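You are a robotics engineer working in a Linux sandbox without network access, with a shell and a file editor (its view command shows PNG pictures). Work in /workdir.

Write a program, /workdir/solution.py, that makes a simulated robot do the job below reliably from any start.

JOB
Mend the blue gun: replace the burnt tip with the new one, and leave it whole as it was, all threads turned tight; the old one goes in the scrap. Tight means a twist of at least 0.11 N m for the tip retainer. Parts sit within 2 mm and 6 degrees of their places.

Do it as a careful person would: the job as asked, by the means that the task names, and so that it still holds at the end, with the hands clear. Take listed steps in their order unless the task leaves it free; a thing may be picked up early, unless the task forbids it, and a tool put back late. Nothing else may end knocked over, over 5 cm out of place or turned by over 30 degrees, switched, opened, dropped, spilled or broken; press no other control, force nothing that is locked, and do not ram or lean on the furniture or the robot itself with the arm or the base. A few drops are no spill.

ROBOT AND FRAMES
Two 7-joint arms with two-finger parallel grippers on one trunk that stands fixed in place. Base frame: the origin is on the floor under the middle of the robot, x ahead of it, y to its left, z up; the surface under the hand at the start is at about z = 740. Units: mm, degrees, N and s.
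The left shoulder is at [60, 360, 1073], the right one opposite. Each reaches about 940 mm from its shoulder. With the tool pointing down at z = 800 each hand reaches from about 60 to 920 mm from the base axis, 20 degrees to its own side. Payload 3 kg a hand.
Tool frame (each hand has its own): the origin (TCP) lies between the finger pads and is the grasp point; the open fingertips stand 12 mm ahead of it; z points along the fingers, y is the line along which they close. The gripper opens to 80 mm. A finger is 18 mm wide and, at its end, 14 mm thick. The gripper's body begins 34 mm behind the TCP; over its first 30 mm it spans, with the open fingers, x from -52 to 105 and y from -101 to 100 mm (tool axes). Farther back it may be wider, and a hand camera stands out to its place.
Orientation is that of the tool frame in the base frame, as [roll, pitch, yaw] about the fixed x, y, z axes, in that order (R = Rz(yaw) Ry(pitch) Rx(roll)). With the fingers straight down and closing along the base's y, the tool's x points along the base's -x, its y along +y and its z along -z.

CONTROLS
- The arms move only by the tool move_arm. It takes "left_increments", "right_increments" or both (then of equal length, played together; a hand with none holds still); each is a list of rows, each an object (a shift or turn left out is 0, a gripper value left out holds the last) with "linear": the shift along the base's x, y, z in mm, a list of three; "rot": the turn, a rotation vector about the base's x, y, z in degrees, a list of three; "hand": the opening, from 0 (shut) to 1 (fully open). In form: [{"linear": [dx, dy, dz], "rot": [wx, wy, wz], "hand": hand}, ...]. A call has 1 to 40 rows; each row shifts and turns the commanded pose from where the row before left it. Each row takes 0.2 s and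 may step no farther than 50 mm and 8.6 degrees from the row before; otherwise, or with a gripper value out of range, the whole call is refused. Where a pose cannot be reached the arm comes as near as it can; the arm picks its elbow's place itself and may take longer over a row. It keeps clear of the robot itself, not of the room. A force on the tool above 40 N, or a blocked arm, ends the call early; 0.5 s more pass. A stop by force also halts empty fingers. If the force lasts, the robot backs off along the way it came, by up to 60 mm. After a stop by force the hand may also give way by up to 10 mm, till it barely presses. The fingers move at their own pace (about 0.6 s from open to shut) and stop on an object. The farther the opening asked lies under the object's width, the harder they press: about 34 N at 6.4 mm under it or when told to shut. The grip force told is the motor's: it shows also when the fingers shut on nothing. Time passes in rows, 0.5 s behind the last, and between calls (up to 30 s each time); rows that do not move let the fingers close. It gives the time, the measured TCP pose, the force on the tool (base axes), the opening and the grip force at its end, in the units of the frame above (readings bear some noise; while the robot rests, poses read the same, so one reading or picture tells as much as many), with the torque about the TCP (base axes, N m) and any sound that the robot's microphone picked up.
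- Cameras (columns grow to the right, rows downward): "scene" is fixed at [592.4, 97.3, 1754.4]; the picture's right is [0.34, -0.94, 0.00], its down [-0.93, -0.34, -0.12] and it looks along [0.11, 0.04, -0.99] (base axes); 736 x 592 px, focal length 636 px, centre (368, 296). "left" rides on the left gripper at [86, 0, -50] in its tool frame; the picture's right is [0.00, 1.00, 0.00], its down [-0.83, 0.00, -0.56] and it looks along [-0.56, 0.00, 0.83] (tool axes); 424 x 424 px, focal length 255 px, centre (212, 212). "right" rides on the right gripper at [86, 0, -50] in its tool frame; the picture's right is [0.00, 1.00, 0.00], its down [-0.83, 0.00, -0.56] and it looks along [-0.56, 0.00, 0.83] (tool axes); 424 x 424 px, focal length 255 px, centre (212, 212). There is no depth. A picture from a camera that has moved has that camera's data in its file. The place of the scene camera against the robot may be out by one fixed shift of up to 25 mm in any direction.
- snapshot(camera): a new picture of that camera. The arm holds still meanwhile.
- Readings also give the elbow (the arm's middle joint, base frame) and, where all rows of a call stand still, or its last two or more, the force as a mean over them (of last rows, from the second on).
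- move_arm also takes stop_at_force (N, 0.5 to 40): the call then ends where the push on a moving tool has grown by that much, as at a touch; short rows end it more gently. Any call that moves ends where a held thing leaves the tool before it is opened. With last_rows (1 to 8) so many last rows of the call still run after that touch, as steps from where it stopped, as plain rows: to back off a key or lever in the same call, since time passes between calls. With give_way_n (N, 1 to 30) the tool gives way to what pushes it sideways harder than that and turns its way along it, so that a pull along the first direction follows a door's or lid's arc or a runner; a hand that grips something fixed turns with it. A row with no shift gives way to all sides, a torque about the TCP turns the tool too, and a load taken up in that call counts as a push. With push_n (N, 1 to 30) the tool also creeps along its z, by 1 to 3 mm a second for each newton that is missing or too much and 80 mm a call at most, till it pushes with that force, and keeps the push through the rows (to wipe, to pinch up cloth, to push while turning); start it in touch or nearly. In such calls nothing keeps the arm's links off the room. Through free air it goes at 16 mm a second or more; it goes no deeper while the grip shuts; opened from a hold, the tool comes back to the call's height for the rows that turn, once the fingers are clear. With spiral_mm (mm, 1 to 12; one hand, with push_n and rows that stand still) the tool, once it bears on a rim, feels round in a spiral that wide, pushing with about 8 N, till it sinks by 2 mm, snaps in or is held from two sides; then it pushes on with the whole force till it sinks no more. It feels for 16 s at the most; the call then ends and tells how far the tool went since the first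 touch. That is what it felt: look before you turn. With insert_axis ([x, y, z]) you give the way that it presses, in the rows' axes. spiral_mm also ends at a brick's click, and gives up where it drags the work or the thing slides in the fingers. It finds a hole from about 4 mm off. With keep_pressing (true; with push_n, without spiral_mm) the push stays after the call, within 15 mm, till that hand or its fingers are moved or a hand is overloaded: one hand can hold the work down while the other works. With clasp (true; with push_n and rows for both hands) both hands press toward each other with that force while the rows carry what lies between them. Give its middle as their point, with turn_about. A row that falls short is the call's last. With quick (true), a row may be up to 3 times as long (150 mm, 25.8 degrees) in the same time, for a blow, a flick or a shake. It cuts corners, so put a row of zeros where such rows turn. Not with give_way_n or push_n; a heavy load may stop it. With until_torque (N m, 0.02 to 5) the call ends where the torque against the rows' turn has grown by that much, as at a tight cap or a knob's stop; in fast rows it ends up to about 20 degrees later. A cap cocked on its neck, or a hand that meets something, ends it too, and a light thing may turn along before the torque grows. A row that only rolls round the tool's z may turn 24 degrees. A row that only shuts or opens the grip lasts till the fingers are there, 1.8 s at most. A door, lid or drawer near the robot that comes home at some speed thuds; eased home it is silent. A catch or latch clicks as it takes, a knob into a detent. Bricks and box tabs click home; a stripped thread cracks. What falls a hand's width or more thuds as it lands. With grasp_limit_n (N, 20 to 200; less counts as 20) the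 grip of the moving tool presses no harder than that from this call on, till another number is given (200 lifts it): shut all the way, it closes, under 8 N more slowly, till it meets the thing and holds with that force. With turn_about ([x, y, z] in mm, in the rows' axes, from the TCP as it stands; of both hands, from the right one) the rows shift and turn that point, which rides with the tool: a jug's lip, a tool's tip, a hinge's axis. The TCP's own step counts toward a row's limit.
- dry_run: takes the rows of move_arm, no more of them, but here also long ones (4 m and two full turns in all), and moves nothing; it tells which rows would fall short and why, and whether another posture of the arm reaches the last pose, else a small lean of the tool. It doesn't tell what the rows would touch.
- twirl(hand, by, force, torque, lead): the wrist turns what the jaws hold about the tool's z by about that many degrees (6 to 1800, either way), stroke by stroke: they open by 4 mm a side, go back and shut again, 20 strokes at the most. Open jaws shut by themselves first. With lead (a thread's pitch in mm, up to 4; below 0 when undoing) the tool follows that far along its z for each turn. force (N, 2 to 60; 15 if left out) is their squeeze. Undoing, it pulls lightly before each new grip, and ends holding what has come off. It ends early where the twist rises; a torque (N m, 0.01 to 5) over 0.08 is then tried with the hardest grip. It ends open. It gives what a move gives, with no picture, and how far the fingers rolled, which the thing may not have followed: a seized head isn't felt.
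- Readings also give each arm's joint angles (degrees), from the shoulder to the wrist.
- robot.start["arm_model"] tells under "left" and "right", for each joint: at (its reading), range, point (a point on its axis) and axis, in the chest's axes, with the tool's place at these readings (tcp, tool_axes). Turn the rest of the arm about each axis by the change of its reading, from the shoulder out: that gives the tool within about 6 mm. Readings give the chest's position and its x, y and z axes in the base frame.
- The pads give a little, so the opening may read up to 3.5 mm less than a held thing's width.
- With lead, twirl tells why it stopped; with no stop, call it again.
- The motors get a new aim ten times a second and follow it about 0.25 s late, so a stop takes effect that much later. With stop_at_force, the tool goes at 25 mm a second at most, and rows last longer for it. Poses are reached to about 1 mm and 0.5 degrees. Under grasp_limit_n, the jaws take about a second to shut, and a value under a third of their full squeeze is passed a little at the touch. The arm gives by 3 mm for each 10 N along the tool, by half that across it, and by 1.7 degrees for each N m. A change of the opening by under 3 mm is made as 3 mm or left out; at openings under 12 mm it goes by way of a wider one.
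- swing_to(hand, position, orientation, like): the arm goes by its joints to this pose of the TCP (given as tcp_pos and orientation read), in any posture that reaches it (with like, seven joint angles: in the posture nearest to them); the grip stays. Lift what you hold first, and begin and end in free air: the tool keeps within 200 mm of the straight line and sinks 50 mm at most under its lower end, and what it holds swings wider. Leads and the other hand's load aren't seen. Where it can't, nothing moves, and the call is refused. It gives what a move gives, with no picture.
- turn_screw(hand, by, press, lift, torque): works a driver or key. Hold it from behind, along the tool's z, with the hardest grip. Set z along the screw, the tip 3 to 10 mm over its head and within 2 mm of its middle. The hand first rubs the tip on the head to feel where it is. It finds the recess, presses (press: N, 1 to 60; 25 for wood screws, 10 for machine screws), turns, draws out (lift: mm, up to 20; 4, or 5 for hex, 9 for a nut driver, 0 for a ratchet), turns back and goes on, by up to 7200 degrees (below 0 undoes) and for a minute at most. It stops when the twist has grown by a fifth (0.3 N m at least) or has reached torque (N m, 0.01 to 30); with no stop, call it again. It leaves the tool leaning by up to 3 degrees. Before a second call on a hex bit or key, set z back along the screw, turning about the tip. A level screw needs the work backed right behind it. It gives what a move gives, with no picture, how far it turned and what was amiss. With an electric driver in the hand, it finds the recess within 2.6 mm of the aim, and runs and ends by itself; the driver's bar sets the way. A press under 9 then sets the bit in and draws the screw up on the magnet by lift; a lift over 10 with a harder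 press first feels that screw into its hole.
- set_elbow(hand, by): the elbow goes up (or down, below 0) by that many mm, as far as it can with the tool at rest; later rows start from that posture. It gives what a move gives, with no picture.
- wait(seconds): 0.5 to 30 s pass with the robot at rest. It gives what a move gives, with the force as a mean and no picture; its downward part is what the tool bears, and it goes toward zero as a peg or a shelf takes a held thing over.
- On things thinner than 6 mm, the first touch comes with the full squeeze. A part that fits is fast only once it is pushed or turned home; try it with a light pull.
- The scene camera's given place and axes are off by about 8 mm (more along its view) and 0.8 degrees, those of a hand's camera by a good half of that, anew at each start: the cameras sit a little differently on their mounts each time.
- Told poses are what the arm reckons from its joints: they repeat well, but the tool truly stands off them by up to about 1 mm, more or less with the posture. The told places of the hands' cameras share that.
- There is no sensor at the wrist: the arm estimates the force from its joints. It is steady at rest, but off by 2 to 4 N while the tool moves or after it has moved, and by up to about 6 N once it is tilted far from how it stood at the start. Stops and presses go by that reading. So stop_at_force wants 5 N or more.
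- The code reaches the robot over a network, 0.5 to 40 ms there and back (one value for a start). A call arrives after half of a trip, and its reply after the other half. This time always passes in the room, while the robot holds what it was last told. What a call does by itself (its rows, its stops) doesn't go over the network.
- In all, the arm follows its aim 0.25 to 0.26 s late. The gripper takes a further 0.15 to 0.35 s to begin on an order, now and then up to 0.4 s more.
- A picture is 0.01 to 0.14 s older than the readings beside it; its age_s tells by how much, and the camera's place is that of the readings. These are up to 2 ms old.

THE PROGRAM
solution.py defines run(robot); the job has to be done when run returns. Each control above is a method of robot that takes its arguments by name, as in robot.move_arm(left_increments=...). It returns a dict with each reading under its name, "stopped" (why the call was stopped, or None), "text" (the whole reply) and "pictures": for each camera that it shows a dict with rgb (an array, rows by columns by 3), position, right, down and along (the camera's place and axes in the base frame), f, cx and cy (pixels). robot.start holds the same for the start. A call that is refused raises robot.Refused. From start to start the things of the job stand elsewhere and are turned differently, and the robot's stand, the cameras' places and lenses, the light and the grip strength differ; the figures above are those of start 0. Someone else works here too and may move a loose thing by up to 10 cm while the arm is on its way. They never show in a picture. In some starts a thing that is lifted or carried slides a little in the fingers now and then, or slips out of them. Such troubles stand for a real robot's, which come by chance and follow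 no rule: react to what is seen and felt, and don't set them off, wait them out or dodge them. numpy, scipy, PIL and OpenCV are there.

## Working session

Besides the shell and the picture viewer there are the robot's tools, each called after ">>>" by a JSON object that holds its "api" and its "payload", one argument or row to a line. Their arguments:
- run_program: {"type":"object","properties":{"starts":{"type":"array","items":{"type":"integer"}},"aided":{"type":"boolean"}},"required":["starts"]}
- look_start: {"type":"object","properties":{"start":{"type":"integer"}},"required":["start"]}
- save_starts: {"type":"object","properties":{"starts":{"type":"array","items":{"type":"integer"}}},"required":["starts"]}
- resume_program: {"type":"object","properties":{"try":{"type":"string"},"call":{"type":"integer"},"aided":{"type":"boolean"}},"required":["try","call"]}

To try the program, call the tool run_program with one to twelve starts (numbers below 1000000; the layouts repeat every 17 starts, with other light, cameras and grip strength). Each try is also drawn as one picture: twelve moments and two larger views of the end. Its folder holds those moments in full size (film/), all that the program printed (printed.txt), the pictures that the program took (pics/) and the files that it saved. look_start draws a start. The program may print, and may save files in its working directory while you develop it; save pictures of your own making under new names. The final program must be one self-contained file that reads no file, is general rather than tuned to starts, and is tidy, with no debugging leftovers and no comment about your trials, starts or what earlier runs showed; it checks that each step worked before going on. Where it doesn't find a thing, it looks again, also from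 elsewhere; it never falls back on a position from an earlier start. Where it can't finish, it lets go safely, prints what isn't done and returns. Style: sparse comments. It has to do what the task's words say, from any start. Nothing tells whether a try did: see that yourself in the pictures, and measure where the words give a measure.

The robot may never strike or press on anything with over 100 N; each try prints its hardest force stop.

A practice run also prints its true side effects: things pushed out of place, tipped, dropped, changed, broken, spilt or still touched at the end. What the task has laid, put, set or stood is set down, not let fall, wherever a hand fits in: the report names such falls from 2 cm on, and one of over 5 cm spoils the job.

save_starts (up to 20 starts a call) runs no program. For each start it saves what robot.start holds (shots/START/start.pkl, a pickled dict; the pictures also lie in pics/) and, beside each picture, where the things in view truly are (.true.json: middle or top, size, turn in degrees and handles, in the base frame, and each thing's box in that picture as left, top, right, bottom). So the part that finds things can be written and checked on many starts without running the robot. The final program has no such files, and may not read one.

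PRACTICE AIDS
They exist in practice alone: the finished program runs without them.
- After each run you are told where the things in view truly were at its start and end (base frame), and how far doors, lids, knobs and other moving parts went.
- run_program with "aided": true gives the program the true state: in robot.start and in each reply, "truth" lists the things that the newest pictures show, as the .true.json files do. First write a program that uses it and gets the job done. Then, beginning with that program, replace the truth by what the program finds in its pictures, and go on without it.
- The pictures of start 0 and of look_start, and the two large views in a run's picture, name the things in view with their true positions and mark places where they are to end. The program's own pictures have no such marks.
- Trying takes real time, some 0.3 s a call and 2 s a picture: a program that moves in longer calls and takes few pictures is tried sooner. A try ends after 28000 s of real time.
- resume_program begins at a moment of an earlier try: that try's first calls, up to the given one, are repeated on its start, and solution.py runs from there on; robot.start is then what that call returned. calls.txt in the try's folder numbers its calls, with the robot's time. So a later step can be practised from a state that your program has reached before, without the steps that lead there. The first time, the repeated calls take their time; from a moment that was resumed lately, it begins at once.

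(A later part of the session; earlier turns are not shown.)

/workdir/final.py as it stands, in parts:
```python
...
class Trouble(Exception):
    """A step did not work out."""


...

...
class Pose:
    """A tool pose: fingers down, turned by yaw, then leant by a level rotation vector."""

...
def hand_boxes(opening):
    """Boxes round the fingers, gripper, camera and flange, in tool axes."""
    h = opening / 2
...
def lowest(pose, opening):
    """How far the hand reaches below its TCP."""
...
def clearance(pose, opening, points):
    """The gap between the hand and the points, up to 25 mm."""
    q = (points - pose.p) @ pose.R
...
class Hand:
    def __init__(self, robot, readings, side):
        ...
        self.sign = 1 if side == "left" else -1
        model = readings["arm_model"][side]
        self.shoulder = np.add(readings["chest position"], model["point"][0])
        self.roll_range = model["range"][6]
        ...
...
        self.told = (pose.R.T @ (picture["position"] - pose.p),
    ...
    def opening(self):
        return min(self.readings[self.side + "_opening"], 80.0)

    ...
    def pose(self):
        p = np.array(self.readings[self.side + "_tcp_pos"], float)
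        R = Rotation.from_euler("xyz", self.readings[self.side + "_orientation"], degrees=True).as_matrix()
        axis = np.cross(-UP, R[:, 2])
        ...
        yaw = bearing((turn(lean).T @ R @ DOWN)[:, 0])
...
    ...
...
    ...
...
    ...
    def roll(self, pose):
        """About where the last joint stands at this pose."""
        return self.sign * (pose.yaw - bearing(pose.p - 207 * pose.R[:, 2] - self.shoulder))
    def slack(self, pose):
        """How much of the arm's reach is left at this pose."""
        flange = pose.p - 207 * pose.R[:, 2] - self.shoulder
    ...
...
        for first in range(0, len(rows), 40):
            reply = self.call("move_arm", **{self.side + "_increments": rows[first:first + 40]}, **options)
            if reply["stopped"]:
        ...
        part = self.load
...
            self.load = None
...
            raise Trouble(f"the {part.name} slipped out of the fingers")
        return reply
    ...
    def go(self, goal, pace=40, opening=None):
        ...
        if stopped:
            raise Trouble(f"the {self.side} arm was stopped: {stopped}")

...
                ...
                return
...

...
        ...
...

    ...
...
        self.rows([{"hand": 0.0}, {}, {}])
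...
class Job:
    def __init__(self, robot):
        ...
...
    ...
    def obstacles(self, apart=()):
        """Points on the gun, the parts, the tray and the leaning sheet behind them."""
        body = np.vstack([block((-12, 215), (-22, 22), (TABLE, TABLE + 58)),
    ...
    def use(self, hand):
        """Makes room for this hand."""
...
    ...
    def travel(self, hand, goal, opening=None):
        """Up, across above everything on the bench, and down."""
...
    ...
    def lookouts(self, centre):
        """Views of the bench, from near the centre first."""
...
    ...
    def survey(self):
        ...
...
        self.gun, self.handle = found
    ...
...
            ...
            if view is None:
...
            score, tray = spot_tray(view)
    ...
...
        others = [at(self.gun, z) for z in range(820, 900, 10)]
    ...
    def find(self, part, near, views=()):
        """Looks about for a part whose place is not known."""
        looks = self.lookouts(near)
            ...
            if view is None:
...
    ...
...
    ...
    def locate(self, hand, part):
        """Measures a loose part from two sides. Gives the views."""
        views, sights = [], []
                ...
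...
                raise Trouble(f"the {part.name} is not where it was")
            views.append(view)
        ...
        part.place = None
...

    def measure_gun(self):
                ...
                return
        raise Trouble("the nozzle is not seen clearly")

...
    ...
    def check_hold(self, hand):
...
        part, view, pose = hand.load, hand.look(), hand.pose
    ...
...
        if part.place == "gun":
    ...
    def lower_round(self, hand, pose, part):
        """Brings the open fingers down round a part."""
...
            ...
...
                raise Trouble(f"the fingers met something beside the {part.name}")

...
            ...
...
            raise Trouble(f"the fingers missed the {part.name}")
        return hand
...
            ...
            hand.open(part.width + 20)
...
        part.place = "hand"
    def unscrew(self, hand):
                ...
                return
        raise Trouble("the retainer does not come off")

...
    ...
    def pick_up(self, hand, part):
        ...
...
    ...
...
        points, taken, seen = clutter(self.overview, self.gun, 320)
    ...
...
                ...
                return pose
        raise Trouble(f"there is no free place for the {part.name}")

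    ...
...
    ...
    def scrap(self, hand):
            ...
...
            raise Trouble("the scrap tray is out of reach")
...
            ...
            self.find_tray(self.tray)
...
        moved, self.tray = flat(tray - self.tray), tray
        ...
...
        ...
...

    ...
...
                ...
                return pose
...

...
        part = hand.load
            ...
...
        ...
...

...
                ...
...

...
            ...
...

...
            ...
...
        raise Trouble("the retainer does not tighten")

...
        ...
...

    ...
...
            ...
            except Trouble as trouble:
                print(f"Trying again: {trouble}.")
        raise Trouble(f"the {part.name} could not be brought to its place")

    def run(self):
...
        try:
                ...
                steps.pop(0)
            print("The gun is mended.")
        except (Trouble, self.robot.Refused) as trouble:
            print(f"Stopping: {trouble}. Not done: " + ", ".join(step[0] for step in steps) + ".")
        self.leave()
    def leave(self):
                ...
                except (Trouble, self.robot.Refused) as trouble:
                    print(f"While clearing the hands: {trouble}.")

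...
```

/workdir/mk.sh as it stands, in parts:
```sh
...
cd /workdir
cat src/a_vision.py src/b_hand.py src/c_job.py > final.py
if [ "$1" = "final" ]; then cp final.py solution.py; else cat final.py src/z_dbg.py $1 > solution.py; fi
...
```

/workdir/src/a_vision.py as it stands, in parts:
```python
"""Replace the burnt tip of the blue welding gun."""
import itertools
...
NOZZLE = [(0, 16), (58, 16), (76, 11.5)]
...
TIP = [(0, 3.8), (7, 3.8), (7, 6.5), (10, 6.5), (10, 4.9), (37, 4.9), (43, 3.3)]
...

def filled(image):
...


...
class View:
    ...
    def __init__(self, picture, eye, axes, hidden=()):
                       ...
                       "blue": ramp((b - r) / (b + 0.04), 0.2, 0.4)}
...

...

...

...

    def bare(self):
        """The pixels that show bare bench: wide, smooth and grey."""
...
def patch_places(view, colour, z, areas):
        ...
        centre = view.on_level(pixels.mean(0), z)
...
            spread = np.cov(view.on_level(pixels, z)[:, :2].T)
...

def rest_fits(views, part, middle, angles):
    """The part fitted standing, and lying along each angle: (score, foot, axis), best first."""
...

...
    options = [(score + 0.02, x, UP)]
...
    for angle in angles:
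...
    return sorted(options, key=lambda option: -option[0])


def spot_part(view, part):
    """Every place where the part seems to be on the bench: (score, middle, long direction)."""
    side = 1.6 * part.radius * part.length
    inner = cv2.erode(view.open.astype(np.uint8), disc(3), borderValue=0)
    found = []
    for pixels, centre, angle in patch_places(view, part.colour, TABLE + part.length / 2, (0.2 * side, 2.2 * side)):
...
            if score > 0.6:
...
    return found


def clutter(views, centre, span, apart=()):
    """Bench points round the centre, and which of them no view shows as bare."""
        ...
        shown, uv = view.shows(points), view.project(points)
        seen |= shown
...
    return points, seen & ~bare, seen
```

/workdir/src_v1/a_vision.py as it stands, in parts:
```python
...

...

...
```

```bash
cd /workdir && python3 - <<'EOF'
s=open('src/a_vision.py').read()
s=s.replace('RETAINER = [(0, 11), (19, 11)]','RETAINER = [(0, 10.3), (18.5, 10.3)]')
s=s.replace('''def filled(image):
    return np.maximum(image, cv2.erode(binary_fill_holes(image > 0.5).astype(np.float32), disc(1)))
''','''def filled(image):
    solid = (image > 0.5).astype(np.uint8)
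    solid[-1:] = cv2.morphologyEx(solid[-1:], cv2.MORPH_CLOSE, np.ones((1, 81)))
    return np.maximum(image, cv2.erode(binary_fill_holes(solid).astype(np.float32), disc(1)))
''')
s=s.replace('''    def bare(self):''','''    def covered(self, pieces, margin):
        return cv2.dilate(self.draw(pieces, (0, 0, *self.size)), disc(margin)) > 0.05

    def area(self, pixels, place):
        """The size in mm2 of so many pixels at that place."""
        return pixels * ((place - self.eye) @ self.axes[:, 2] / self.f) ** 2

    def bare(self):''')
s=s.replace('self.open = cv2.dilate(self.draw(hidden, (0, 0, *self.size)), disc(3)) < 0.05','self.open = ~self.covered(hidden, 3)')
s=s.replace('''        area = len(pixels) * ((centre - view.eye) @ view.axes[:, 2] / view.f) ** 2
        if over_bench(centre) and areas[0] < area < areas[1]:''','''        if over_bench(centre) and areas[0] < view.area(len(pixels), centre) < areas[1]:''')
old=s[s.index('def lying(part, x):'):s.index('def clutter(')]
new='''def rest_fits(views, part, middle, angles):
    """The part fitted standing, and lying along each angle: (score, foot, axis), best first."""
    def lying(x):
        axis = heading(x[3]) * np.cos(np.radians(x[4])) + UP * np.sin(np.radians(x[4]))
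        return x[:3] - axis * part.length / 2, axis

    free = 3 if len(views) > 1 else 0.01
    x, score = fit(views, part.colour, part.shape, at(middle, TABLE), (99, 99, free))
    options = [(score + 0.02, x, UP)]
    low = views[0].on_level(views[0].project(middle), TABLE + part.width / 2 + 0.5)
    for angle in angles:
        x, score = fit(views, part.colour, lambda x: part.shape(*lying(x)), [*low, angle, 0], (99, 99, free, 99, free))
        options.append((score, *lying(x)))
    return sorted(options, key=lambda option: -option[0])


def spot_part(view, part):
    """Every place where the part seems to be on the bench: (score, middle, long direction)."""
    side = 1.6 * part.radius * part.length
    inner = cv2.erode(view.open.astype(np.uint8), disc(3), borderValue=0)
    found = []
    for pixels, centre, angle in patch_places(view, part.colour, TABLE + part.length / 2, (0.2 * side, 2.2 * side)):
        if sample(inner, pixels).all() and (part.colour != "burnt" or 0.03 < sample(view.colour["copper"], pixels).mean() < 0.6):
            score, foot, axis = rest_fits([view], part, centre, (angle, angle + 180))[0]
            if score > 0.6:
                found.append((score, foot + axis * part.length / 2, angle))
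    return found


'''
s=s.replace(old,new)
s=s.replace('''        own = cv2.dilate(view.draw(apart, (0, 0, *view.size)), disc(9)) > 0.1
        seen |= shown
        bare |= shown & (sample((view.bare() | own).astype(np.float32), uv) > 0.5)''','''        seen |= shown
        bare |= shown & (sample((view.bare() | view.covered(apart, 9)).astype(np.float32), uv) > 0.5)''')
open('src/a_vision.py','w').write(s)
EOF
cat > src/b_hand.py <<'EOF'


class Trouble(Exception):
    """A step did not work out."""


class Lost(Trouble):
    """A thing is nowhere to be seen."""


class Part:
    def __init__(self, name, outline, colour, width, grip, seat, place):
        self.name, self.outline, self.colour = name, outline, colour
        self.width = width  # the opening that holds it
        self.grip = grip  # from its foot up to where it is held
        self.seat = seat  # the height of its foot on the gun
        self.length = outline[-1][0]
        self.radius = max(r for _, r in outline)
        self.place = place  # "gun", "hand", "bench", "scrap" or None
        self.foot, self.axis = None, UP

    def shape(self, foot=None, axis=UP):
        return lathe(self.outline, self.foot, self.axis) if foot is None else lathe(self.outline, foot, axis)

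    def middle(self):
        return self.foot + self.axis * self.length / 2

    def put(self, place, foot, axis=UP):
        self.place, self.foot, self.axis = place, foot, axis


class Pose:
    """A tool pose: fingers down, turned by yaw, then leant by a level rotation vector."""

    def __init__(self, p, yaw=0.0, lean=(0, 0, 0)):
        self.p, self.yaw, self.lean = np.array(p, float), float(yaw), np.array(lean, float)
        self.R = turn(self.lean) @ turn(UP * yaw) @ DOWN

    def to(self, p):
        return Pose(p, self.yaw, self.lean)

    def moved(self, shift):
        return self.to(self.p + shift)

    def at_height(self, z):
        return self.to(at(self.p, z))

    def carry(self, points):
        return points @ self.R.T + self.p


def pitched(p, yaw, pitch):
    """A pose with the jaws level and the camera's side raised by pitch."""
    return Pose(p, yaw, pitch * heading(yaw + 90))


def hand_boxes(opening):
    """Boxes round the fingers, gripper, camera and flange, in tool axes."""
    h = opening / 2
    boxes = [((-22, -101, -64), (22, 101, -34)), ((-33, -101, -100), (33, 101, -64)),
             ((-52, -20, -100), (-30, 20, -55)), ((68, -18, -85), (110, 18, -38)),
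             ((-47, -88, -150), (47, 88, -100)), ((-56, -56, -260), (56, 56, -150))]
    for x, y0, y1, z0, z1 in ((9, 0, 14.5, -4, 11), (10, 8, 24, -14, -4), (11, 12, 40, -34, -14)):
        boxes += [((-x, h + y0, z0), (x, h + y1, z1)), ((-x, -h - y1, z0), (x, -h - y0, z1))]
    return np.array(boxes, float)


def lowest(pose, opening):
    """How far the hand reaches below its TCP."""
    return -(hand_boxes(opening) * pose.R[2]).min(1).sum(1).min()


def clearance(pose, opening, points):
    """The gap between the hand and the points, up to 25 mm."""
    q = (points - pose.p) @ pose.R
    q = q[(abs(q[:, 0] - 27) < 110) & (abs(q[:, 1]) < 127) & (q[:, 2] < 37)]
    gap = 25.0
    for low, high in hand_boxes(opening) if len(q) else ():
        outside = np.maximum(np.maximum(low - q, q - high), 0)
        gap = min(gap, np.sqrt(np.square(outside).sum(1).min()))
    return gap


class Hand:
    def __init__(self, robot, readings, side):
        self.robot, self.readings, self.side = robot, readings, side
        self.sign = 1 if side == "left" else -1
        model = readings["arm_model"][side]
        self.shoulder = np.add(readings["chest position"], model["point"][0])
        self.roll_range = model["range"][6]
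        self.load = None
        self.base, self.axis = np.zeros(3), -UP  # the load's foot and axis, in tool axes
        self.resting = False
        self.aim = Pose(self.shoulder)
        self.aim = pose = self.pose
        picture = readings["pictures"][side]
        self.told = (pose.R.T @ (picture["position"] - pose.p),
                     pose.R.T @ np.array([picture["right"], picture["down"], picture["along"]]).T)
        self.shots, self.mount = [], self.told

    @property
    def opening(self):
        return min(self.readings[self.side + "_opening"], 80.0)

    @property
    def pose(self):
        p = np.array(self.readings[self.side + "_tcp_pos"], float)
        R = Rotation.from_euler("xyz", self.readings[self.side + "_orientation"], degrees=True).as_matrix()
        axis = np.cross(-UP, R[:, 2])
        lean = axis / (np.linalg.norm(axis) + 1e-12) * np.degrees(np.arccos(np.clip(-R[2, 2], -1, 1)))
        yaw = bearing((turn(lean).T @ R @ DOWN)[:, 0])
        off = self.sign * (self.readings[self.side + "_joint angles"][6] - self.roll(Pose(p, yaw, lean)))
        if flat(lean) > 40:
            off = self.aim.yaw - yaw
        return Pose(p, yaw + 360 * round(off / 360), lean)

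    @property
    def pitch(self):
        """The pitch of the hand at which its load stands upright."""
        return np.degrees(np.arctan2(self.axis[0], -self.axis[2]))

    def held(self, pose):
        return pose.carry(self.base), pose.R @ self.axis

    def hang(self, pose):
        """How far the hand and its load reach below the TCP."""
        load = np.vstack(self.load.shape(*self.held(pose)))[:, 2].min() if self.load else np.inf
        return max(lowest(pose, self.opening), pose.p[2] - load)

    def roll(self, pose):
        """About where the last joint stands at this pose."""
        return self.sign * (pose.yaw - bearing(pose.p - 207 * pose.R[:, 2] - self.shoulder))

    def slack(self, pose):
        """How much of the arm's reach is left at this pose."""
        flange = pose.p - 207 * pose.R[:, 2] - self.shoulder
        along = flange @ pose.R[:, 2]
        return 719 - np.hypot(np.sqrt(flange @ flange - along ** 2) - 88, along)

    def reaches(self, pose, spare=12):
        return self.slack(pose) >= spare and self.roll_range[0] + 14 < self.roll(pose) < self.roll_range[1] - 14

    def within_reach(self, pose):
        while self.slack(pose) < 15:
            pose = pose.moved(5 * unit(at(self.shoulder - pose.p, 0)))
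        return pose

    def call(self, control, **arguments):
        reply = getattr(self.robot, control)(**arguments)
        self.readings.update(reply)
        self.resting = False
        return reply

    def rows(self, rows, goal=None, **options):
        """Plays rows and keeps track of the commanded pose, which reads steadier than the measured one."""
        start, goal = self.aim, goal or self.aim
        for first in range(0, len(rows), 40):
            reply = self.call("move_arm", **{self.side + "_increments": rows[first:first + 40]}, **options)
            if reply["stopped"]:
                break
        self.aim = goal
        now, way = self.pose, goal.p - start.p
        if reply["stopped"]:
            goal = goal.to(start.p + way * ((now.p - start.p) @ way) / (way @ way + 1e-9))
        off = now.p - goal.p
        goal = goal.moved(off if np.linalg.norm(off) > 2 else 0.3 * off)
        self.aim = goal if np.linalg.norm(now.R - goal.R) < 0.025 else now.to(goal.p)
        part = self.load
        if part and (self.opening < part.width - 3.5 or "left the" in (reply["stopped"] or "")):
            self.load = None
            part.put(None, at(now.p, TABLE))
            raise Trouble(f"the {part.name} slipped out of the fingers")
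        return reply

    def path(self, start, goal, pace):
        sweep = np.hypot(goal.yaw - start.yaw, np.linalg.norm(goal.lean - start.lean))
        count = int(np.ceil(max(np.linalg.norm(goal.p - start.p) / pace, sweep / 7.5, 1)))
        ends = (start.p, goal.p), (start.yaw, goal.yaw), (start.lean, goal.lean)
        steps = [Pose(*(a + t * (b - a) for a, b in ends)) for t in np.linspace(0, 1, count + 1)]
        return [{"linear": (b.p - a.p).tolist(),
                 "rot": Rotation.from_matrix(b.R @ a.R.T).as_rotvec(degrees=True).round(4).tolist()}
                for a, b in zip(steps, steps[1:])]

    def can_follow(self, *goals):
        rows = [row for a, b in zip((self.aim, *goals), goals) for row in self.path(a, b, 48)]
        return len(rows) <= 40 and "short" not in self.robot.dry_run(**{self.side + "_increments": rows})["text"]

    def go(self, goal, pace=40, opening=None):
        rows = self.path(self.aim, goal, pace)
        if opening is not None:
            rows[0]["hand"] = opening / 80
        stopped = self.rows(rows, goal)["stopped"]
        if stopped:
            raise Trouble(f"the {self.side} arm was stopped: {stopped}")

    def settle(self, goal, pace=25):
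        for limit in (0.8, 1.0, 2.5):
            self.go(goal, pace)
            if np.linalg.norm(goal.p - self.pose.p) < limit:
                return
        raise Trouble(f"the {self.side} arm falls short")

    def feel(self, goal, force, pace):
        """Moves slowly; tells whether the tool met something on the way."""
        return bool(self.rows(self.path(self.aim, goal, pace), goal, stop_at_force=force)["stopped"])

    def twirl(self, **arguments):
        reply = self.call("twirl", hand=self.side, **arguments)
        self.aim = self.pose
        return reply["fingers rolled"], reply["stopped"] or ""

    def open(self, opening):
        self.load = None
        self.rows([{"hand": opening / 80}, {}])

    def shut_on(self, part):
        """Grips a part where it is known to be; tells whether it was there."""
        self.rows([{"hand": 0.0}, {}, {}])
        if abs(self.opening - part.width) > 1.8:
            self.open(part.width + 20)
            return False
        pose, level = self.aim, np.array([1, 0, 1])
        self.load, self.base, self.axis = part, (part.foot - pose.p) @ pose.R * level, unit(part.axis @ pose.R * level)
        return True

    def look(self, picture=None):
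        picture = picture or self.robot.snapshot(camera=self.side)["pictures"][self.side]
        if len(self.shots) < 4 and self.opening > 75:
            self.shots.append((picture, self.opening))
            self.mount = calibrate(self.shots, *self.told)
        pose = self.pose
        return View(picture, pose.carry(self.mount[0]), pose.R @ self.mount[1],
                    [pose.carry(piece) for piece in finger_shapes(self.opening)])
EOF
cat > src/c_job.py <<'EOF'


HOVER = 930.0
STUD = 856.0
TWIST = 0.2
POKES = [np.zeros(3)] + [r * heading(a) for r, angles in ((1.5, (0, 180, 60, 240, 120, 300)),
                                                          (2.9, (0, 180, 30, 210, 150, 330, 90, 270))) for a in angles]


def block(xs, ys, zs):
    return corners(*(np.linspace(a, b, int((b - a) / 7) + 2) for a, b in (xs, ys, zs)))


def column(foot, radius, top):
    return np.vstack([piece for z in np.linspace(foot[2], top, int((top - foot[2]) / 12) + 2)[1:]
                      for piece in lathe([(-6, radius), (0, radius)], at(foot, z))])


def cheapest(options):
    return min(options, key=lambda option: option[0], default=(np.inf, None))


class Job:
    def __init__(self, robot):
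        self.robot, self.readings = robot, dict(robot.start)
        self.hands = [Hand(robot, self.readings, side) for side in ("left", "right")]
        self.nozzle = Part("nozzle", NOZZLE, "copper", 31.9, 46, 818, "gun")
        self.retainer = Part("retainer", RETAINER, "brass", 20.8, 14.5, 847, "gun")
        self.old = Part("burnt tip", TIP, "burnt", 8.8, 33, 848, "gun")
        self.new = Part("new tip", TIP, "copper", 8.8, 28, 848, None)
        self.parts = [self.nozzle, self.retainer, self.old, self.new]
        self.gun = self.handle = self.tray = self.worker = None
        self.rise = 0.0  # how much higher the worker sees the gun than it is taken to be
        self.overview = []

    # The room

    def obstacles(self, apart=()):
        """Points on the gun, the parts, the tray and the leaning sheet behind them."""
        body = np.vstack([block((-12, 215), (-22, 22), (TABLE, TABLE + 58)),
                          block((-26, 150), (-34, 34), (TABLE, TABLE + 8)),
                          block((215, 285), (-12, 12), (TABLE, TABLE + 42))])
        sheet = block((0, 0), (-400, 400), (0, 200))
        sheet[:, 0] = 0.55 * sheet[:, 2] + max(self.tray[0] + 50, self.gun[0] + 200)
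        clouds = [body @ turn(UP * self.handle).T + at(self.gun, 0), sheet + [0, self.gun[1], TABLE],
                  column(at(self.gun, TABLE), 17, 842), column(at(self.gun, 842), 9, STUD)]
        for part in self.parts:
            if part not in apart and part.place in ("gun", "bench"):
                upright = part.axis[2] > 0.9
                clouds += [column(part.foot, part.radius, part.foot[2] + part.length)] if upright else part.shape()
        return np.vstack(clouds if "tray" in apart else clouds + [self.tray_walls()])

    def tray_walls(self):
        box = block((-47, 47), (-37, 37), (TABLE + 4, TABLE + TRAY[2]))
        return box[(abs(box[:, 0]) > 46) | (abs(box[:, 1]) > 36)] @ turn(UP * self.tray[2]).T + at(self.tray, 0)

    def in_tray(self, points, margin=0):
        return (abs((points - at(self.tray, 0)) @ turn(UP * self.tray[2]))[..., :2] < TRAY[:2] / 2 - margin).all()

    def use(self, hand):
        """Makes room for this hand."""
        self.retire(self.hands[hand is self.hands[0]])
        return hand

    def retire(self, hand):
        if not hand.resting:
            self.travel(hand, Pose(hand.shoulder + [380, hand.sign * 130, 10]), None if hand.load else 80)
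            hand.resting = True

    def safe_height(self, hand, *poses):
        hang = max(hand.hang(pose) + max(flat(pose.lean) - 35, 0) for pose in poses)
        return self.nozzle.seat + self.nozzle.length + 15 + hang

    def travel(self, hand, goal, opening=None):
        """Up, across above everything on the bench, and down."""
        now = hand.aim
        if flat(goal.p - now.p) > 4 or abs(goal.yaw - now.yaw) + flat(goal.lean - now.lean) > 4:
            safe = self.safe_height(hand, now, goal)
            if now.p[2] < safe - 3:
                hand.go(now.at_height(safe), 30)
            hand.go(goal.at_height(max(safe, goal.p[2])), 42, opening)
            if goal.p[2] >= safe:
                return
        hand.go(goal, 30, opening)

    def look_from(self, hand, p, yaw):
        self.travel(hand, hand.within_reach(Pose(p, yaw)), 80)
        hand.rows([{}])
        return hand.look()

    def lookouts(self, centre):
        """Views of the bench, from near the centre first."""
        for dx, dy, yaw in ((-70, 0, 0), (0, 0, 70), (0, 0, -70), (-200, 0, 0), (60, 0, 180), (-90, 220, 0),
                            (-90, 420, 0), (-90, -220, 0), (-90, -420, 0)):
            p = at(centre, 1020) + [dx, dy, 0]
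            free = [hand for hand in self.hands if not hand.load]
            hand = self.use(min(free, key=lambda h: flat(p - h.shoulder) + 120 * h.resting))
            if not hand.reaches(Pose(p, yaw), -999):
                yaw -= 360 * np.sign(yaw)
            if hand.reaches(Pose(p, yaw), -999):
                yield self.look_from(hand, p, yaw)

    # Finding things

    def survey(self):
        first = [hand.look(self.robot.start["pictures"][hand.side]) for hand in self.hands]
        ahead = np.mean([hand.aim.p for hand in self.hands], 0) + [150, 0, 0]
        views = itertools.chain(first, self.lookouts(ahead))
        found = next(filter(None, (spot_gun(view, self.nozzle.seat) for view in views)), None)
        if found is None:
            raise Lost("the gun was not found")
        self.gun, self.handle = found
        for hand in sorted(self.hands, key=lambda h: -h.sign * (self.gun[1] - h.aim.p[1])):
            self.overview.append(self.look_from(hand, at(self.gun, 1040) + [-130, hand.sign * 170 - 40, 0], 0))
        self.find_tray(self.gun + [100, 0, 0], self.overview)
        self.find(self.new, self.gun, self.overview)
        for part in self.parts[:3]:
            part.foot = at(self.gun, part.seat)
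        self.worker = max(self.hands, key=self.merit)

    def merit(self, hand):
        slack = hand.slack(Pose(at(self.gun, 880)))
        if slack < 15:
            return slack - 100
        return (min(slack, 60) / 100 + hand.reaches(Pose(self.new.foot + UP * self.new.grip))
                + (self.plan_scrap(hand)[0] < 50))

    def find_tray(self, near, views=()):
        looks = self.lookouts(near)
        score, tray = max((spot_tray(view) for view in views), key=lambda option: option[0], default=(0, None))
        while score < 0.84:
            view = next(looks, None)
            if view is None:
                raise Lost("the scrap tray was not found")
            score, tray = spot_tray(view)
        self.tray = tray

    def sighting(self, views, part, near, within):
        """The likeliest place of the part in these views, other known parts aside: (middle, long direction)."""
        others = [at(self.gun, z) for z in range(820, 900, 10)]
        others += [other.middle() for other in self.parts if other is not part and other.place == "bench"]
        return cheapest([(flat(middle - near) / 1000 - score, (middle, angle))
                         for view in views for score, middle, angle in spot_part(view, part)
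                         if flat(middle - near) < within
                         and np.linalg.norm(view.project(others) - view.project(middle), axis=1).min() > 9])[1]

    def find(self, part, near, views=()):
        """Looks about for a part whose place is not known."""
        looks = self.lookouts(near)
        found = self.sighting(views, part, near, 400)
        while found is None:
            view = next(looks, None)
            if view is None:
                raise Lost(f"the {part.name} was not found")
            found = self.sighting([view], part, near, 600)
        part.put("bench", at(found[0], TABLE))

    def trace(self, part):
        """Finds a part that got away: on the gun, in the tray or on the bench."""
        near = part.foot
        if flat(near - self.gun) < 45 and self.seen_on_gun(part):
            return
        if part is self.old and flat(near - self.tray) < 90 and self.seen_in_tray():
            return
        self.find(part, near)

    def locate(self, hand, part):
        """Measures a loose part from two sides. Gives the views."""
        views, sights = [], []
        for yaw in (-80 * hand.sign, 0, 60 * hand.sign, -140 * hand.sign):
            view = self.look_from(hand, at(part.middle(), HOVER), yaw)
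            sight = self.sighting([view], part, part.middle(), 150)
            if sight is None:
                continue
            if flat(sight[0] - part.middle()) > 30:
                part.put("bench", at(sight[0], TABLE))
                raise Trouble(f"the {part.name} is not where it was")
            views.append(view)
            sights.append(sight)
            if len(views) > 1:
                score, foot, axis = rest_fits(views, part, sights[0][0], sights[0][1] + np.arange(0, 360, 45))[0]
                if score > 0.62:
                    part.put("bench", foot, axis)
                    return views
        part.place = None
        raise Trouble(f"the {part.name} is not seen where it was")

    def measure_gun(self):
        hand = self.use(self.worker)
        for _ in range(3):
            views = [self.look_from(hand, at(self.gun, HOVER + 5), yaw) for yaw in (-80 * hand.sign, 0)]
            foot, score = fit(views, "copper", self.nozzle.shape, self.gun)
            moved, self.gun, self.rise = flat(foot - self.gun), at(foot, self.nozzle.seat), foot[2] - self.nozzle.seat
            if score > 0.75 and moved < 8:
                for part in self.parts[:3]:
                    part.foot = at(self.gun, part.seat)
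                return
        raise Trouble("the nozzle is not seen clearly")

    def seen_on_gun(self, part):
        """Looks whether the part is on the gun, and notes how high it sits."""
        hand, seat = self.use(self.worker), at(self.gun, part.seat + self.rise)
        for yaw in (0, -80 * hand.sign):
            view = self.look_from(hand, at(self.gun, HOVER + 5), yaw)
            if part is self.retainer:
                view.open &= ~view.covered(self.new.shape(at(self.gun, self.new.seat + self.rise)), 1)
            high, score = max((fit([view], part.colour, lambda x: part.shape(seat + UP * x[0]), [guess])
                               for guess in (0, 9)), key=lambda option: option[1])
            if score > 0.66 and -4 < high[0] < 30:
                part.put("gun", at(self.gun, part.seat + high[0]))
                return True
        part.put(None, at(self.gun, TABLE))
        return False

    def seen_in_tray(self):
        hand = self.use(min(self.hands, key=lambda h: flat(self.tray - h.shoulder) + 200 * h.resting))
        for yaw in (0, -80 * hand.sign, 60 * hand.sign):
            view = self.look_from(hand, at(self.tray, HOVER + 20), yaw)
            score, tray = spot_tray(view)
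            self.tray = tray if score > 0.84 else self.tray
            rim = corners((-44, 44), (-34, 34), [TABLE + TRAY[2]]) @ turn(UP * self.tray[2]).T + at(self.tray, 0)
            inside = view.covered([rim], 0) & view.open
            if view.area(view.colour["burnt"][inside].sum(), at(self.tray, TABLE)) > 90:
                self.old.put("scrap", at(self.tray, TABLE))
                return True
        self.old.put(None, at(self.tray, TABLE))
        return False

    def check_hold(self, hand):
        """Sees how far the held part has sunk in the fingers. Gives the view, with that part masked."""
        part, view, pose = hand.load, hand.look(), hand.pose
        foot, axis = hand.held(pose)
        sunk, score = max((fit([view], part.colour, lambda x: part.shape(foot - UP * x[0], axis), [guess])
                           for guess in (0, 9)), key=lambda option: option[1])
        if score > 0.7 and abs(sunk[0]) > 2.5:
            hand.base = hand.base - pose.R[2] * sunk[0]
        view.open &= ~view.covered(part.shape(*hand.held(pose)), 6)
        return view

    # Taking

    def take(self, part, wanted):
        """Gets the part into a hand, the wanted one if it reaches. Gives the hand that has it."""
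        if part.place == "gun":
            self.take_off(part)
        elif part.place == "bench":
            points = self.obstacles([part])
            hand = min(self.hands, key=lambda h: min(self.plan_grasp(h, part, points)[0], 500 - h.slack(Pose(part.foot)))
                       + 30 * (h is not wanted))
            self.pick_up(self.use(hand), part)
        return next(hand for hand in self.hands if hand.load is part)

    def lower_round(self, hand, pose, part):
        """Brings the open fingers down round a part."""
        if hand.feel(pose, 9, 5) and hand.pose.p[2] > pose.p[2] + 2.5:
            hand.go(hand.aim.moved(UP * 3))
            if hand.feel(pose, 12, 2) and hand.pose.p[2] > pose.p[2] + 2.5:
                raise Trouble(f"the fingers met something beside the {part.name}")

    def grip_on_gun(self, part, pose=None):
        hand = self.use(self.worker)
        pose = pose or Pose(part.foot + UP * part.grip)
        above = pose.at_height(max(912, part.foot[2] + part.length + 18))
        self.travel(hand, above, part.width + 20)
        if np.linalg.norm(hand.pose.p - above.p) > 0.8:
            hand.settle(above)
        self.lower_round(hand, pose, part)
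        if not hand.shut_on(part):
            part.put(None, at(self.gun, TABLE))
            raise Trouble(f"the fingers missed the {part.name}")
        return hand

    def take_off(self, part, pose=None):
        hand = self.grip_on_gun(part, pose)
        if part is self.retainer and pose is None:
            self.unscrew(hand)
        start = hand.aim
        top = STUD if part.outline is TIP else self.old.seat + self.old.length
        clear = start.at_height(top + 6 + (start.p[2] - np.vstack(part.shape(*hand.held(start)))[:, 2].min()))
        hand.go(start.moved(UP * 26), 2.5)
        if hand.pose.p[2] < start.p[2] + 20 or (clear.p[2] > hand.aim.p[2] and hand.feel(clear, 15, 4)):
            hand.open(part.width + 20)
            raise Trouble(f"the {part.name} does not come off")
        part.place = "hand"

    def unscrew(self, hand):
        part, hand.load = hand.load, None
        for _ in range(5):
            stopped = hand.twirl(by=-1400, force=34, lead=-1.0, torque=0.8)[1]
            if "come off" in stopped and abs(hand.opening - part.width) < 1.8:
                hand.load = part
                return
        raise Trouble("the retainer does not come off")

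    def plan_grasp(self, hand, part, points):
        """The handiest way to take a loose part from above: (cost, (pose, opening))."""
        floor = np.vstack(part.shape())[:, 2].min()
        floor = TABLE if floor < TABLE + 3.5 else floor
        standing = abs(part.axis[2]) > 0.9
        best = (np.inf, None)
        yaws = range(-210, 211, 15) if standing else bearing(part.axis) + np.arange(-360, 361, 180)
        for pitch, higher, spare, yaw in itertools.product((0, 15, -15, 30), (0, 7)[:1 + standing], (16, 9), yaws):
            pose = pitched(at(part.middle(), floor + part.grip + higher) if standing else part.middle(), yaw, pitch)
            if not standing:
                pose = pose.moved(2 * part.axis * (part.outline is TIP) - 4 * pose.R[:, 2])
            lift = max(floor + 1.7 + lowest(pose, part.width + spare) - pose.p[2], 0)
            pose = pose.moved(UP * lift)
            backwards = not standing and part.axis @ pose.R[:, 0] < 0 and part is not self.old
            cost = 1.5 * abs(pitch) + higher + (16 - spare) + abs(yaw) / 30 + 20 * backwards
            if cost < best[0] and lift < 8 and hand.reaches(pose, 5):
                gap = clearance(pose, part.width + spare, points)
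                cost += 2 * max(12 - gap, 0) + 100 * (gap < 1)
                best = cheapest([best, (cost, (pose, part.width + spare))])
        return best

    def surroundings(self, views, part):
        points, taken, _ = clutter(views, part.middle(), 70, part.shape())
        local = (points - at(self.gun, TABLE)) @ turn(UP * self.handle)
        loose = points[taken & ((local[:, 0] < -32) | (local[:, 0] > 220) | (abs(local[:, 1]) > 42))]
        return np.vstack([self.obstacles([part]), loose + UP * 8, loose + UP * 30])

    def pick_up(self, hand, part):
        views = self.locate(hand, part)
        plan = self.plan_grasp(hand, part, self.surroundings(views, part))[1]
        if plan is None:
            raise Trouble(f"the {part.name} is out of reach")
        pose, opening = plan
        top = np.vstack(part.shape())[:, 2].max()
        self.travel(hand, pose.at_height(HOVER), opening)
        hand.settle(pose.at_height(top + 14 + lowest(pose, opening)))
        shift, score = fit([hand.look()], part.colour, lambda x: part.shape(part.foot + at(x, 0), part.axis), [0, 0])
        if score < 0.5 or flat(shift) > 5:
            raise Trouble(f"the {part.name} is not where it was")
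        self.lower_round(hand, pose, part)
        if abs(part.axis[2]) > 0.9 and part.foot[2] < TABLE + 3.5:
            part.foot = at(part.foot, TABLE)
        if not hand.shut_on(part):
            raise Trouble(f"the fingers missed the {part.name}")
        part.place = "hand"

    # Putting down

    def free_spot(self, part, extra):
        """Bare places for a part, the handiest first, clear of all that is still to be fetched."""
        points, taken, seen = clutter(self.overview, self.gun, 320)
        for view in extra:
            _, now_taken, now_seen = clutter([view], self.gun, 320)
            taken = np.where(now_seen, now_taken, taken)
        side = int(round(np.sqrt(len(points))))
        room = 4 * cv2.distanceTransform((seen & ~taken).reshape(side, side).astype(np.uint8), cv2.DIST_L2, 5).ravel()
        cost = np.linalg.norm(points - at(self.gun, TABLE), axis=1) + 4 * np.maximum(75 - room, 0)
        cost += 3 * np.maximum(points[:, 0] - self.gun[0] + 60, 0)
        for other in self.parts:
            if other is not part and other.place == "bench":
                apart = 150 if self.nozzle in (part, other) else 75
                cost += 8 * np.maximum(apart - np.linalg.norm(points - at(other.middle(), TABLE), axis=1), 0)
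        return points[room > 40][np.argsort(cost[room > 40])][::5]

    def plan_park(self, hand, hands, extra):
        """A pose that rests the held part on the bench, within reach of these hands."""
        part, quarter = hand.load, round(hand.pitch / 90)
        pose = pitched(np.zeros(3), -150 * hand.sign if quarter == -1 else 0, hand.pitch - 90 * quarter)
        offset = at(-pose.carry(hand.base + hand.axis * part.length / 2), hand.hang(pose))
        points = self.obstacles([part])
        for spot in self.free_spot(part, extra):
            pose = pose.to(spot + offset)
            if (hand.reaches(pose, 15) and all(h.reaches(Pose(pose.p), 25) for h in hands)
                    and clearance(pose, part.width + 20, points) > 15):
                return pose
        raise Trouble(f"there is no free place for the {part.name}")

    def park(self, hand, hands=()):
        part, extra = hand.load, []
        for _ in range(4):
            pose = self.plan_park(hand, hands, extra)
            self.travel(hand, pose.moved(UP * 172))
            extra.append(self.check_hold(hand))
            if clutter(extra[-1:], pose.p, 28)[1].sum() < 8:
                break
        pose = pose.at_height(TABLE + hand.hang(pose))
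        hand.go(pose.moved(UP * 18), 30)
        hand.feel(pose.moved(-UP * 12), 6, 1.5)
        if hand.pose.p[2] > pose.p[2] + 3:
            hand.feel(pose.moved(-UP * 12), 8, 1.5)
        foot, axis = hand.held(hand.pose)
        hand.open(part.width + 20)
        part.put("bench", foot - UP * (hand.pose.p[2] - pose.p[2]), axis)
        hand.go(hand.aim.moved(UP * 50), 20)

    def plan_scrap(self, hand):
        """The plainest pose that brings the burnt tip to the tray's floor, leaning out if need be: (cost, pose)."""
        tip = np.vstack(self.old.shape(*((hand.base, hand.axis) if hand.load else (UP * self.old.grip, -UP))))
        points = self.obstacles([part for part in self.parts if part.place == "gun"] + ["tray"])
        walls = self.tray_walls()
        out = bearing(at(self.tray, 0) - hand.shoulder)
        best = (np.inf, None)
        for high, lean, swing, roll in itertools.product((0, 4, 8, 14), range(0, 36, 5), (0, -20, 20),
                                                         range(-180, 100, 15)):
            plain = 5 * high + 0.6 * lean + abs(swing) / 10 + abs(roll) / 40
            if plain > best[0] or (swing and not lean):
                continue
            pose = Pose(np.zeros(3), out + hand.sign * roll, -lean * heading(out + swing + 90))
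            shape = pose.carry(tip)
            low = shape[shape[:, 2] < shape[:, 2].min() + 8].mean(0)
            height = TABLE + 4 + high - shape[:, 2].min()
            if height - lowest(pose, 21) < TABLE + 4:
                continue
            for far, aside in itertools.product((6, 0, -7, -14), (0, -10, 10)):
                pose = pose.to(at(self.tray - low + heading(out) * far + heading(out + 90) * aside, height))
                cost = plain + (6 - far) / 3 + abs(aside) / 5
                if cost < best[0] and hand.reaches(pose, 9) and self.in_tray(pose.carry(tip), 4):
                    inside = clearance(pose, 21, walls)
                    outside = clearance(pose, 21, points) if inside > 4 else 0
                    cost += 2 * max(9 - inside, 0) + 2 * max(16 - outside, 0)
                    if outside > 8:
                        best = cheapest([best, (cost, pose)])
        return best

    def scrap(self, hand):
        pose = self.plan_scrap(hand)[1]
        if pose is None:
            self.park(hand, self.hands)
            raise Trouble("the scrap tray is out of reach")
        self.travel(hand, pose.at_height(self.safe_height(hand, pose)))
        score, tray = spot_tray(self.check_hold(hand))
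        if score < 0.8:
            self.find_tray(self.tray)
            raise Trouble("the scrap tray is not seen where it was")
        moved, self.tray = flat(tray - self.tray), tray
        pose = self.plan_scrap(hand)[1]
        if moved > 8 or pose is None:
            raise Trouble("the scrap tray has moved")
        self.travel(hand, pose.moved(UP * 20))
        hand.feel(pose, 6, 2)
        hand.open(21)
        if not self.seen_in_tray():
            raise Trouble("the burnt tip is not seen in the tray")

    # Building up

    def gun_pose(self, hand, pitch):
        """A way to turn the hand at the gun for that pitch."""
        if abs(pitch) < 8:
            return pitched(self.gun, 0, pitch)
        out, points = bearing(self.gun - hand.shoulder), self.obstacles(self.parts)
        for swing in (45, 60, 30, 75, -30, 90, 15, -45):
            pose = pitched(at(self.gun, 865), out + hand.sign * (swing - 180 * (pitch > 0)), pitch)
            above = pose.at_height(self.safe_height(hand, pose))
            if hand.aim.p[2] < above.p[2] - 3:
                hand.go(hand.aim.at_height(above.p[2]), 30)
            if clearance(pose, 50, points) > 3 and hand.can_follow(above, pose):
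                return pose
        raise Trouble("the gun cannot be reached from the side")

    def set_on(self, hand, rest, leeway):
        """Lowers the held part along the gun's axis till its foot rests at about that height, and lets go."""
        part = hand.load
        top = STUD if part is self.new else self.new.seat + self.new.length
        pose = self.gun_pose(hand, hand.pitch)

        def foot_at(z, aside=0):
            return pose.to(at(self.gun, z) + aside - pose.R @ hand.base)

        self.travel(hand, foot_at(top + 25, 30 * pose.R[:, 1] * hand.sign))
        self.check_hold(hand)
        if part is self.new and -hand.base @ hand.axis > part.length - 3:
            self.park(hand)
            raise Trouble("the new tip has slid too far")
        hand.go(foot_at(top + 14))
        clear = top + 5
        for aside in POKES:
            hand.settle(foot_at(clear, aside))
            if clear < rest + 20 or not hand.feel(foot_at(rest + 10, aside), 8, 3):
                hand.feel(foot_at(rest - 6, aside), 6, 1.5)
            foot = hand.held(hand.pose)[0][2]
            if foot < rest + leeway:
                hand.open(part.width + 20)
                part.put("gun", at(self.gun, foot))
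                return
            clear = foot + 3
            hand.go(foot_at(clear, aside))
        hand.go(foot_at(top + 25), 15)
        self.park(hand)
        raise Trouble(f"the {part.name} does not go on")

    def mount(self, part, rest, leeway):
        """Gets the part to rest on the gun."""
        while part.place != "gun":
            hand = self.use(self.take(part, self.worker))
            if hand is not self.worker or hand.pitch < -40:
                self.park(hand, [self.worker])
            else:
                self.set_on(hand, rest, leeway)
                if not self.seen_on_gun(part):
                    raise Trouble(f"the {part.name} is not on the gun")

    def seat_tip(self, part):
        self.mount(part, part.seat, 2.5)
        if part.foot[2] > part.seat + 3:
            self.take_off(part)
            raise Trouble("the new tip is not seated")

    def screw_on(self, part):
        self.mount(part, part.seat + 3, 11)
        part.foot = at(self.gun, part.seat + 3)
        hand = self.grip_on_gun(part)
        hand.load = None
        turned = stops = 0
        while turned < 3000 and stops < 4:
            rolled, stopped = hand.twirl(by=90 if stops else 1400, force=25, lead=1.0, torque=TWIST)
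            turned += abs(rolled)
            stops += bool(stopped) or abs(rolled) < 45
            if "rose" in stopped and stops > 1 and abs(rolled) < 20 and turned > 600:
                hand.open(part.width + 20)
                if self.seen_on_gun(part) and part.foot[2] < part.seat + 2.5:
                    return
                break
        if part.place == "gun":
            self.take_off(part)
        raise Trouble("the retainer does not tighten")

    def click_on(self, part):
        self.mount(part, part.seat + 10, 4)
        hand = self.grip_on_gun(part)
        for _ in range(3):
            reply = hand.rows([{}] * 12, push_n=30)
            if "snap" in reply["text"] or hand.held(hand.pose)[0][2] < part.seat + 0.5:
                break
        hand.open(part.width + 20)
        if not self.seen_on_gun(part) or part.foot[2] > part.seat + 1.5:
            raise Trouble("the nozzle is not home")

    # The job

    def set_aside(self, part):
        if part.place != "bench":
            self.park(self.take(part, self.worker))

    def discard(self, part):
        while part.place != "scrap":
            wanted = min(self.hands, key=lambda h: min(self.plan_scrap(h)[0], 200) + 40 * (h is not self.worker))
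            hand = self.use(self.take(part, wanted))
            if hand is wanted:
                self.scrap(hand)
            else:
                self.park(hand, self.hands)

    def persist(self, step, part):
        """Does a step; starts it afresh from what is seen when it fails."""
        for _ in range(12):
            try:
                if part.place is None:
                    self.trace(part)
                return step(part)
            except Lost:
                raise
            except Trouble as trouble:
                print(f"Trying again: {trouble}.")
        raise Trouble(f"the {part.name} could not be brought to its place")

    def run(self):
        steps = [("take the nozzle off", self.set_aside, self.nozzle),
                 ("unscrew the retainer", self.set_aside, self.retainer),
                 ("put the burnt tip in the scrap", self.discard, self.old),
                 ("seat the new tip", self.seat_tip, self.new),
                 ("screw the retainer tight", self.screw_on, self.retainer),
                 ("click the nozzle on", self.click_on, self.nozzle)]
        try:
            self.survey()
            self.measure_gun()
            while steps:
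                self.persist(*steps[0][1:])
                steps.pop(0)
            print("The gun is mended.")
        except (Trouble, self.robot.Refused) as trouble:
            print(f"Stopping: {trouble}. Not done: " + ", ".join(step[0] for step in steps) + ".")
        self.leave()

    def leave(self):
        for hand in self.hands:
            for action in ((self.park,) if hand.load else ()) + (self.retire,):
                try:
                    action(hand)
                except (Trouble, self.robot.Refused) as trouble:
                    print(f"While clearing the hands: {trouble}.")


def run(robot):
    Job(robot).run()
EOF
cat > src/z_dbg.py <<'EOF'


# ---------------- practice logging (not part of the final program)
import pickle as _pk, sys as _sys
np.set_printoptions(precision=1, suppress=True, linewidth=220)
_LOG = [0]; _TRUTH = {}; _NOW = {}
_NAMES = {'nozzle': 'gas nozzle', 'retainer': 'tip retainer', 'burnt tip': 'burnt tip', 'new tip': 'new tip'}
def _who():
    f = _sys._getframe(2); names = []
    while f:
        n = f.f_code.co_name
        if n in Job.__dict__ and n not in ('run', 'persist', 'travel', 'use', 'look_from', 'take', 'mount'): names.append(n)
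        f = f.f_back
    return '/'.join(names[1::-1])
_call = Hand.call; _N = [0]
def _dcall(self, control, **a):
    r = _call(self, control, **a); _N[0] += 1
    s = self.side
    rows = a.get(s + '_increments')
    opt = ' '.join(f'{k[:6]}={v}' for k, v in a.items() if 'increments' not in k and k != 'hand')
    extra = [l for l in r['text'].split('\n') if not l.startswith(('left_', 'right_', 'chest', 'clock', 'left joints', 'right joints', 'hardest press', 'stops so far'))]
    extra = ['STOP' if 'changed by as much' in e else e[:130] for e in extra]
    P = self.pose
    print(f"#{_N[0]} {r['clock']:.0f}s {s[0].upper()} {_who()} n{len(rows or [])} {opt} p{P.p} y{P.yaw:.0f} l{P.lean[:2]} f{np.array(r[s + '_wrist_force']).round()} w{r[s + '_opening']} J{r[s + '_joint angles'][6]:.0f}", *extra)
    if 'left the' in (r['stopped'] or '') or (self.load and self.opening < self.load.width - 3.5): self.look()
    return r
Hand.call = _dcall
_cf = Hand.can_follow
def _dcf(self, *g):
    r = _cf(self, *g); _N[0] += 1; print('   dry', round(g[-1].yaw), r); return r
Hand.can_follow = _dcf
_look = Hand.look
def _dlook(self, picture=None):
    truth = None
    if picture is None:
        r = self.robot.snapshot(camera=self.side); picture = r['pictures'][self.side]; truth = r.get('truth'); _N[0] += 1
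    v = _look(self, picture); P = self.pose
    e = dict(picture, rgb=cv2.imencode('.png', picture['rgb'])[1], p=P.p, R=P.R, w=self.opening, name=_who(), truth=truth, mount=self.mount, side=self.side, t=self.readings['clock'], load=self.load and self.load.name, base=self.base, axis=self.axis)
    with open('log.pkl', 'ab') as f: _pk.dump(e, f)
    line = f"   PIC {_LOG[0]} {_who()}"; _LOG[0] += 1; _NOW.clear()
    for t in truth or []:
        if t['name'] in ('gas nozzle', 'tip retainer', 'burnt tip', 'new tip', 'scrap', 'tip holder'):
            now = (tuple(int(c) for c in t.get('centre', t.get('top'))), t.get('tilt')); _NOW[t['name']] = now
            if _TRUTH.get(t['name']) != now: line += f" | {t['name']} {now[0]} tilt {now[1]} yaw {t['yaw']:.0f}"
            _TRUTH[t['name']] = now
    print(line)
    return v
Hand.look = _dlook
def _err(part, middle):
    t = _TRUTH.get(_NAMES[part.name])
    return f"{part.name} at {middle} err {middle - t[0] if t else None} true tilt {t and t[1]}"
def _wrap(name, show):
    f = getattr(Job, name)
    def g(self, *a, **k):
        r = f(self, *a, **k)
        print('   >>', name, show(self, a, r))
        return r
    setattr(Job, name, g)
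def _hold(j, a, r):
    h = a[0]; foot, axis = h.held(h.pose)
    return f"base {h.base} pitch {h.pitch:.0f} " + _err(h.load, foot + axis * h.load.length / 2)
_wrap('survey', lambda j, a, r: f"{j.gun} {j.handle:.0f} tray {j.tray} tip {j.new.foot} {j.worker.side}")
_wrap('measure_gun', lambda j, a, r: f"{np.round(j.gun, 2).tolist()} {j.rise:.2f}")
_wrap('locate', lambda j, a, r: f"axis {a[1].axis} " + _err(a[1], a[1].middle()))
_wrap('seen_on_gun', lambda j, a, r: f"{a[0].name} {r} {a[0].foot[2] - a[0].seat:.1f}")
_wrap('seen_in_tray', lambda j, a, r: r)
_wrap('check_hold', _hold)
_wrap('find', lambda j, a, r: _err(a[0], a[0].middle()))
EOF
./mk.sh; cat > tplan.py <<'EOF'
import pickle,json,time,sys,numpy as np, final as F
np.set_printoptions(precision=1,suppress=True,linewidth=200)
class R: pass
for s in range(17):
    r=R(); r.start=pickle.load(open(f'shots/{s}/start.pkl','rb')); j=F.Job(r); T={}
    import glob
    for f in glob.glob(f'shots/{s}/pics/*.true.json')+glob.glob(f'shots/{s}/*.true.json'):
        d=json.load(open(f)); d=d if isinstance(d,list) else d.get('things',d)
        for t in d: T[t['name']]=t
    g=T['gas nozzle']['centre']; j.gun=F.at(g,818); j.handle=90; t=T['scrap']; j.tray=np.array([*t['top'][:2],t['yaw']])
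    j.new.put('bench',F.at(T['new tip']['centre'],740))
    for p in j.parts[:3]: p.foot=F.at(j.gun,p.seat)
    t0=time.time(); j.worker=max(j.hands,key=j.merit); out=f"L{s} {j.worker.side[0]} {time.time()-t0:.1f}s"
    for p in j.parts[:3]: p.place='hand'
    for h in j.hands:
        c,p=j.plan_scrap(h); out+=f" | {h.side[0]} scrap {c:.0f}"+(f" lean {F.flat(p.lean):.0f} z {p.p[2]:.0f}" if p else '')
        c,p=j.plan_grasp(h,j.new,j.obstacles([j.new])); out+=f" tip {c:.0f}"+(f" yaw {p[0].yaw:.0f} l {F.flat(p[0].lean):.0f} z{p[0].p[2]:.0f} w{p[1]:.0f}" if p else '')
    print(out)
EOF
python3 tplan.py
```

```text
1249 solution.py
L0 l 0.5s | l scrap 73 lean 30 z 782 tip 0 yaw 0 l 0 z768 w25 | r scrap 20 lean 25 z 776 tip 0 yaw 0 l 0 z768 w25
L1 l 0.6s | l scrap inf tip 0 yaw 0 l 0 z768 w25 | r scrap 21 lean 25 z 776 tip 0 yaw 0 l 0 z768 w25
L2 r 0.1s | l scrap inf tip 0 yaw 0 l 0 z768 w25 | r scrap 12 lean 20 z 776 tip 0 yaw 0 l 0 z768 w25
L3 r 0.7s | l scrap inf tip 0 yaw 0 l 0 z768 w25 | r scrap 6 lean 10 z 777 tip 0 yaw 0 l 0 z768 w25
L4 l 0.1s | l scrap 13 lean 10 z 777 tip 2 yaw 45 l 0 z768 w25 | r scrap 16 lean 20 z 776 tip 2 yaw 45 l 0 z768 w25
L5 r 0.0s | l scrap inf tip 21 yaw -15 l 0 z768 w25 | r scrap 2 lean 0 z 777 tip 21 yaw -15 l 0 z768 w25
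L6 r 0.6s | l scrap inf tip 0 yaw 0 l 0 z768 w25 | r scrap 9 lean 15 z 777 tip 0 yaw 0 l 0 z768 w25
L7 l 0.6s | l scrap inf tip 0 yaw 0 l 0 z768 w25 | r scrap 11 lean 15 z 777 tip 0 yaw 0 l 0 z768 w25
L8 l 0.2s | l scrap 18 lean 20 z 776 tip 24 yaw -30 l 15 z768 w25 | r scrap inf tip 0 yaw 0 l 0 z768 w25
L9 r 0.7s | l scrap inf tip 0 yaw 15 l 0 z768 w25 | r scrap 14 lean 20 z 776 tip 0 yaw 15 l 0 z768 w25
L10 l 0.2s | l scrap 17 lean 25 z 776 tip inf | r scrap 28 lean 25 z 776 tip 0 yaw 0 l 0 z768 w25
L11 l 1.2s | l scrap 24 lean 25 z 776 tip 0 yaw 0 l 0 z768 w25 | r scrap 64 lean 25 z 780 tip 0 yaw 0 l 0 z768 w25
L12 r 0.1s | l scrap inf tip 0 yaw 0 l 0 z768 w25 | r scrap 15 lean 25 z 776 tip 0 yaw 0 l 0 z768 w25
L13 l 0.2s | l scrap 15 lean 25 z 776 tip inf | r scrap 12 lean 20 z 776 tip 0 yaw 0 l 0 z768 w25
L14 r 0.6s | l scrap inf tip 0 yaw 0 l 0 z768 w25 | r scrap 3 lean 5 z 777 tip 0 yaw 0 l 0 z768 w25
L15 r 0.8s | l scrap 89 lean 35 z 781 tip inf | r scrap 28 lean 30 z 774 tip 0 yaw 0 l 0 z768 w25
L16 l 0.1s | l scrap 14 lean 20 z 776 tip 22 yaw 0 l 15 z768 w25 | r scrap 11 lean 15 z 777 tip 0 yaw 0 l 0 z768 w25
```

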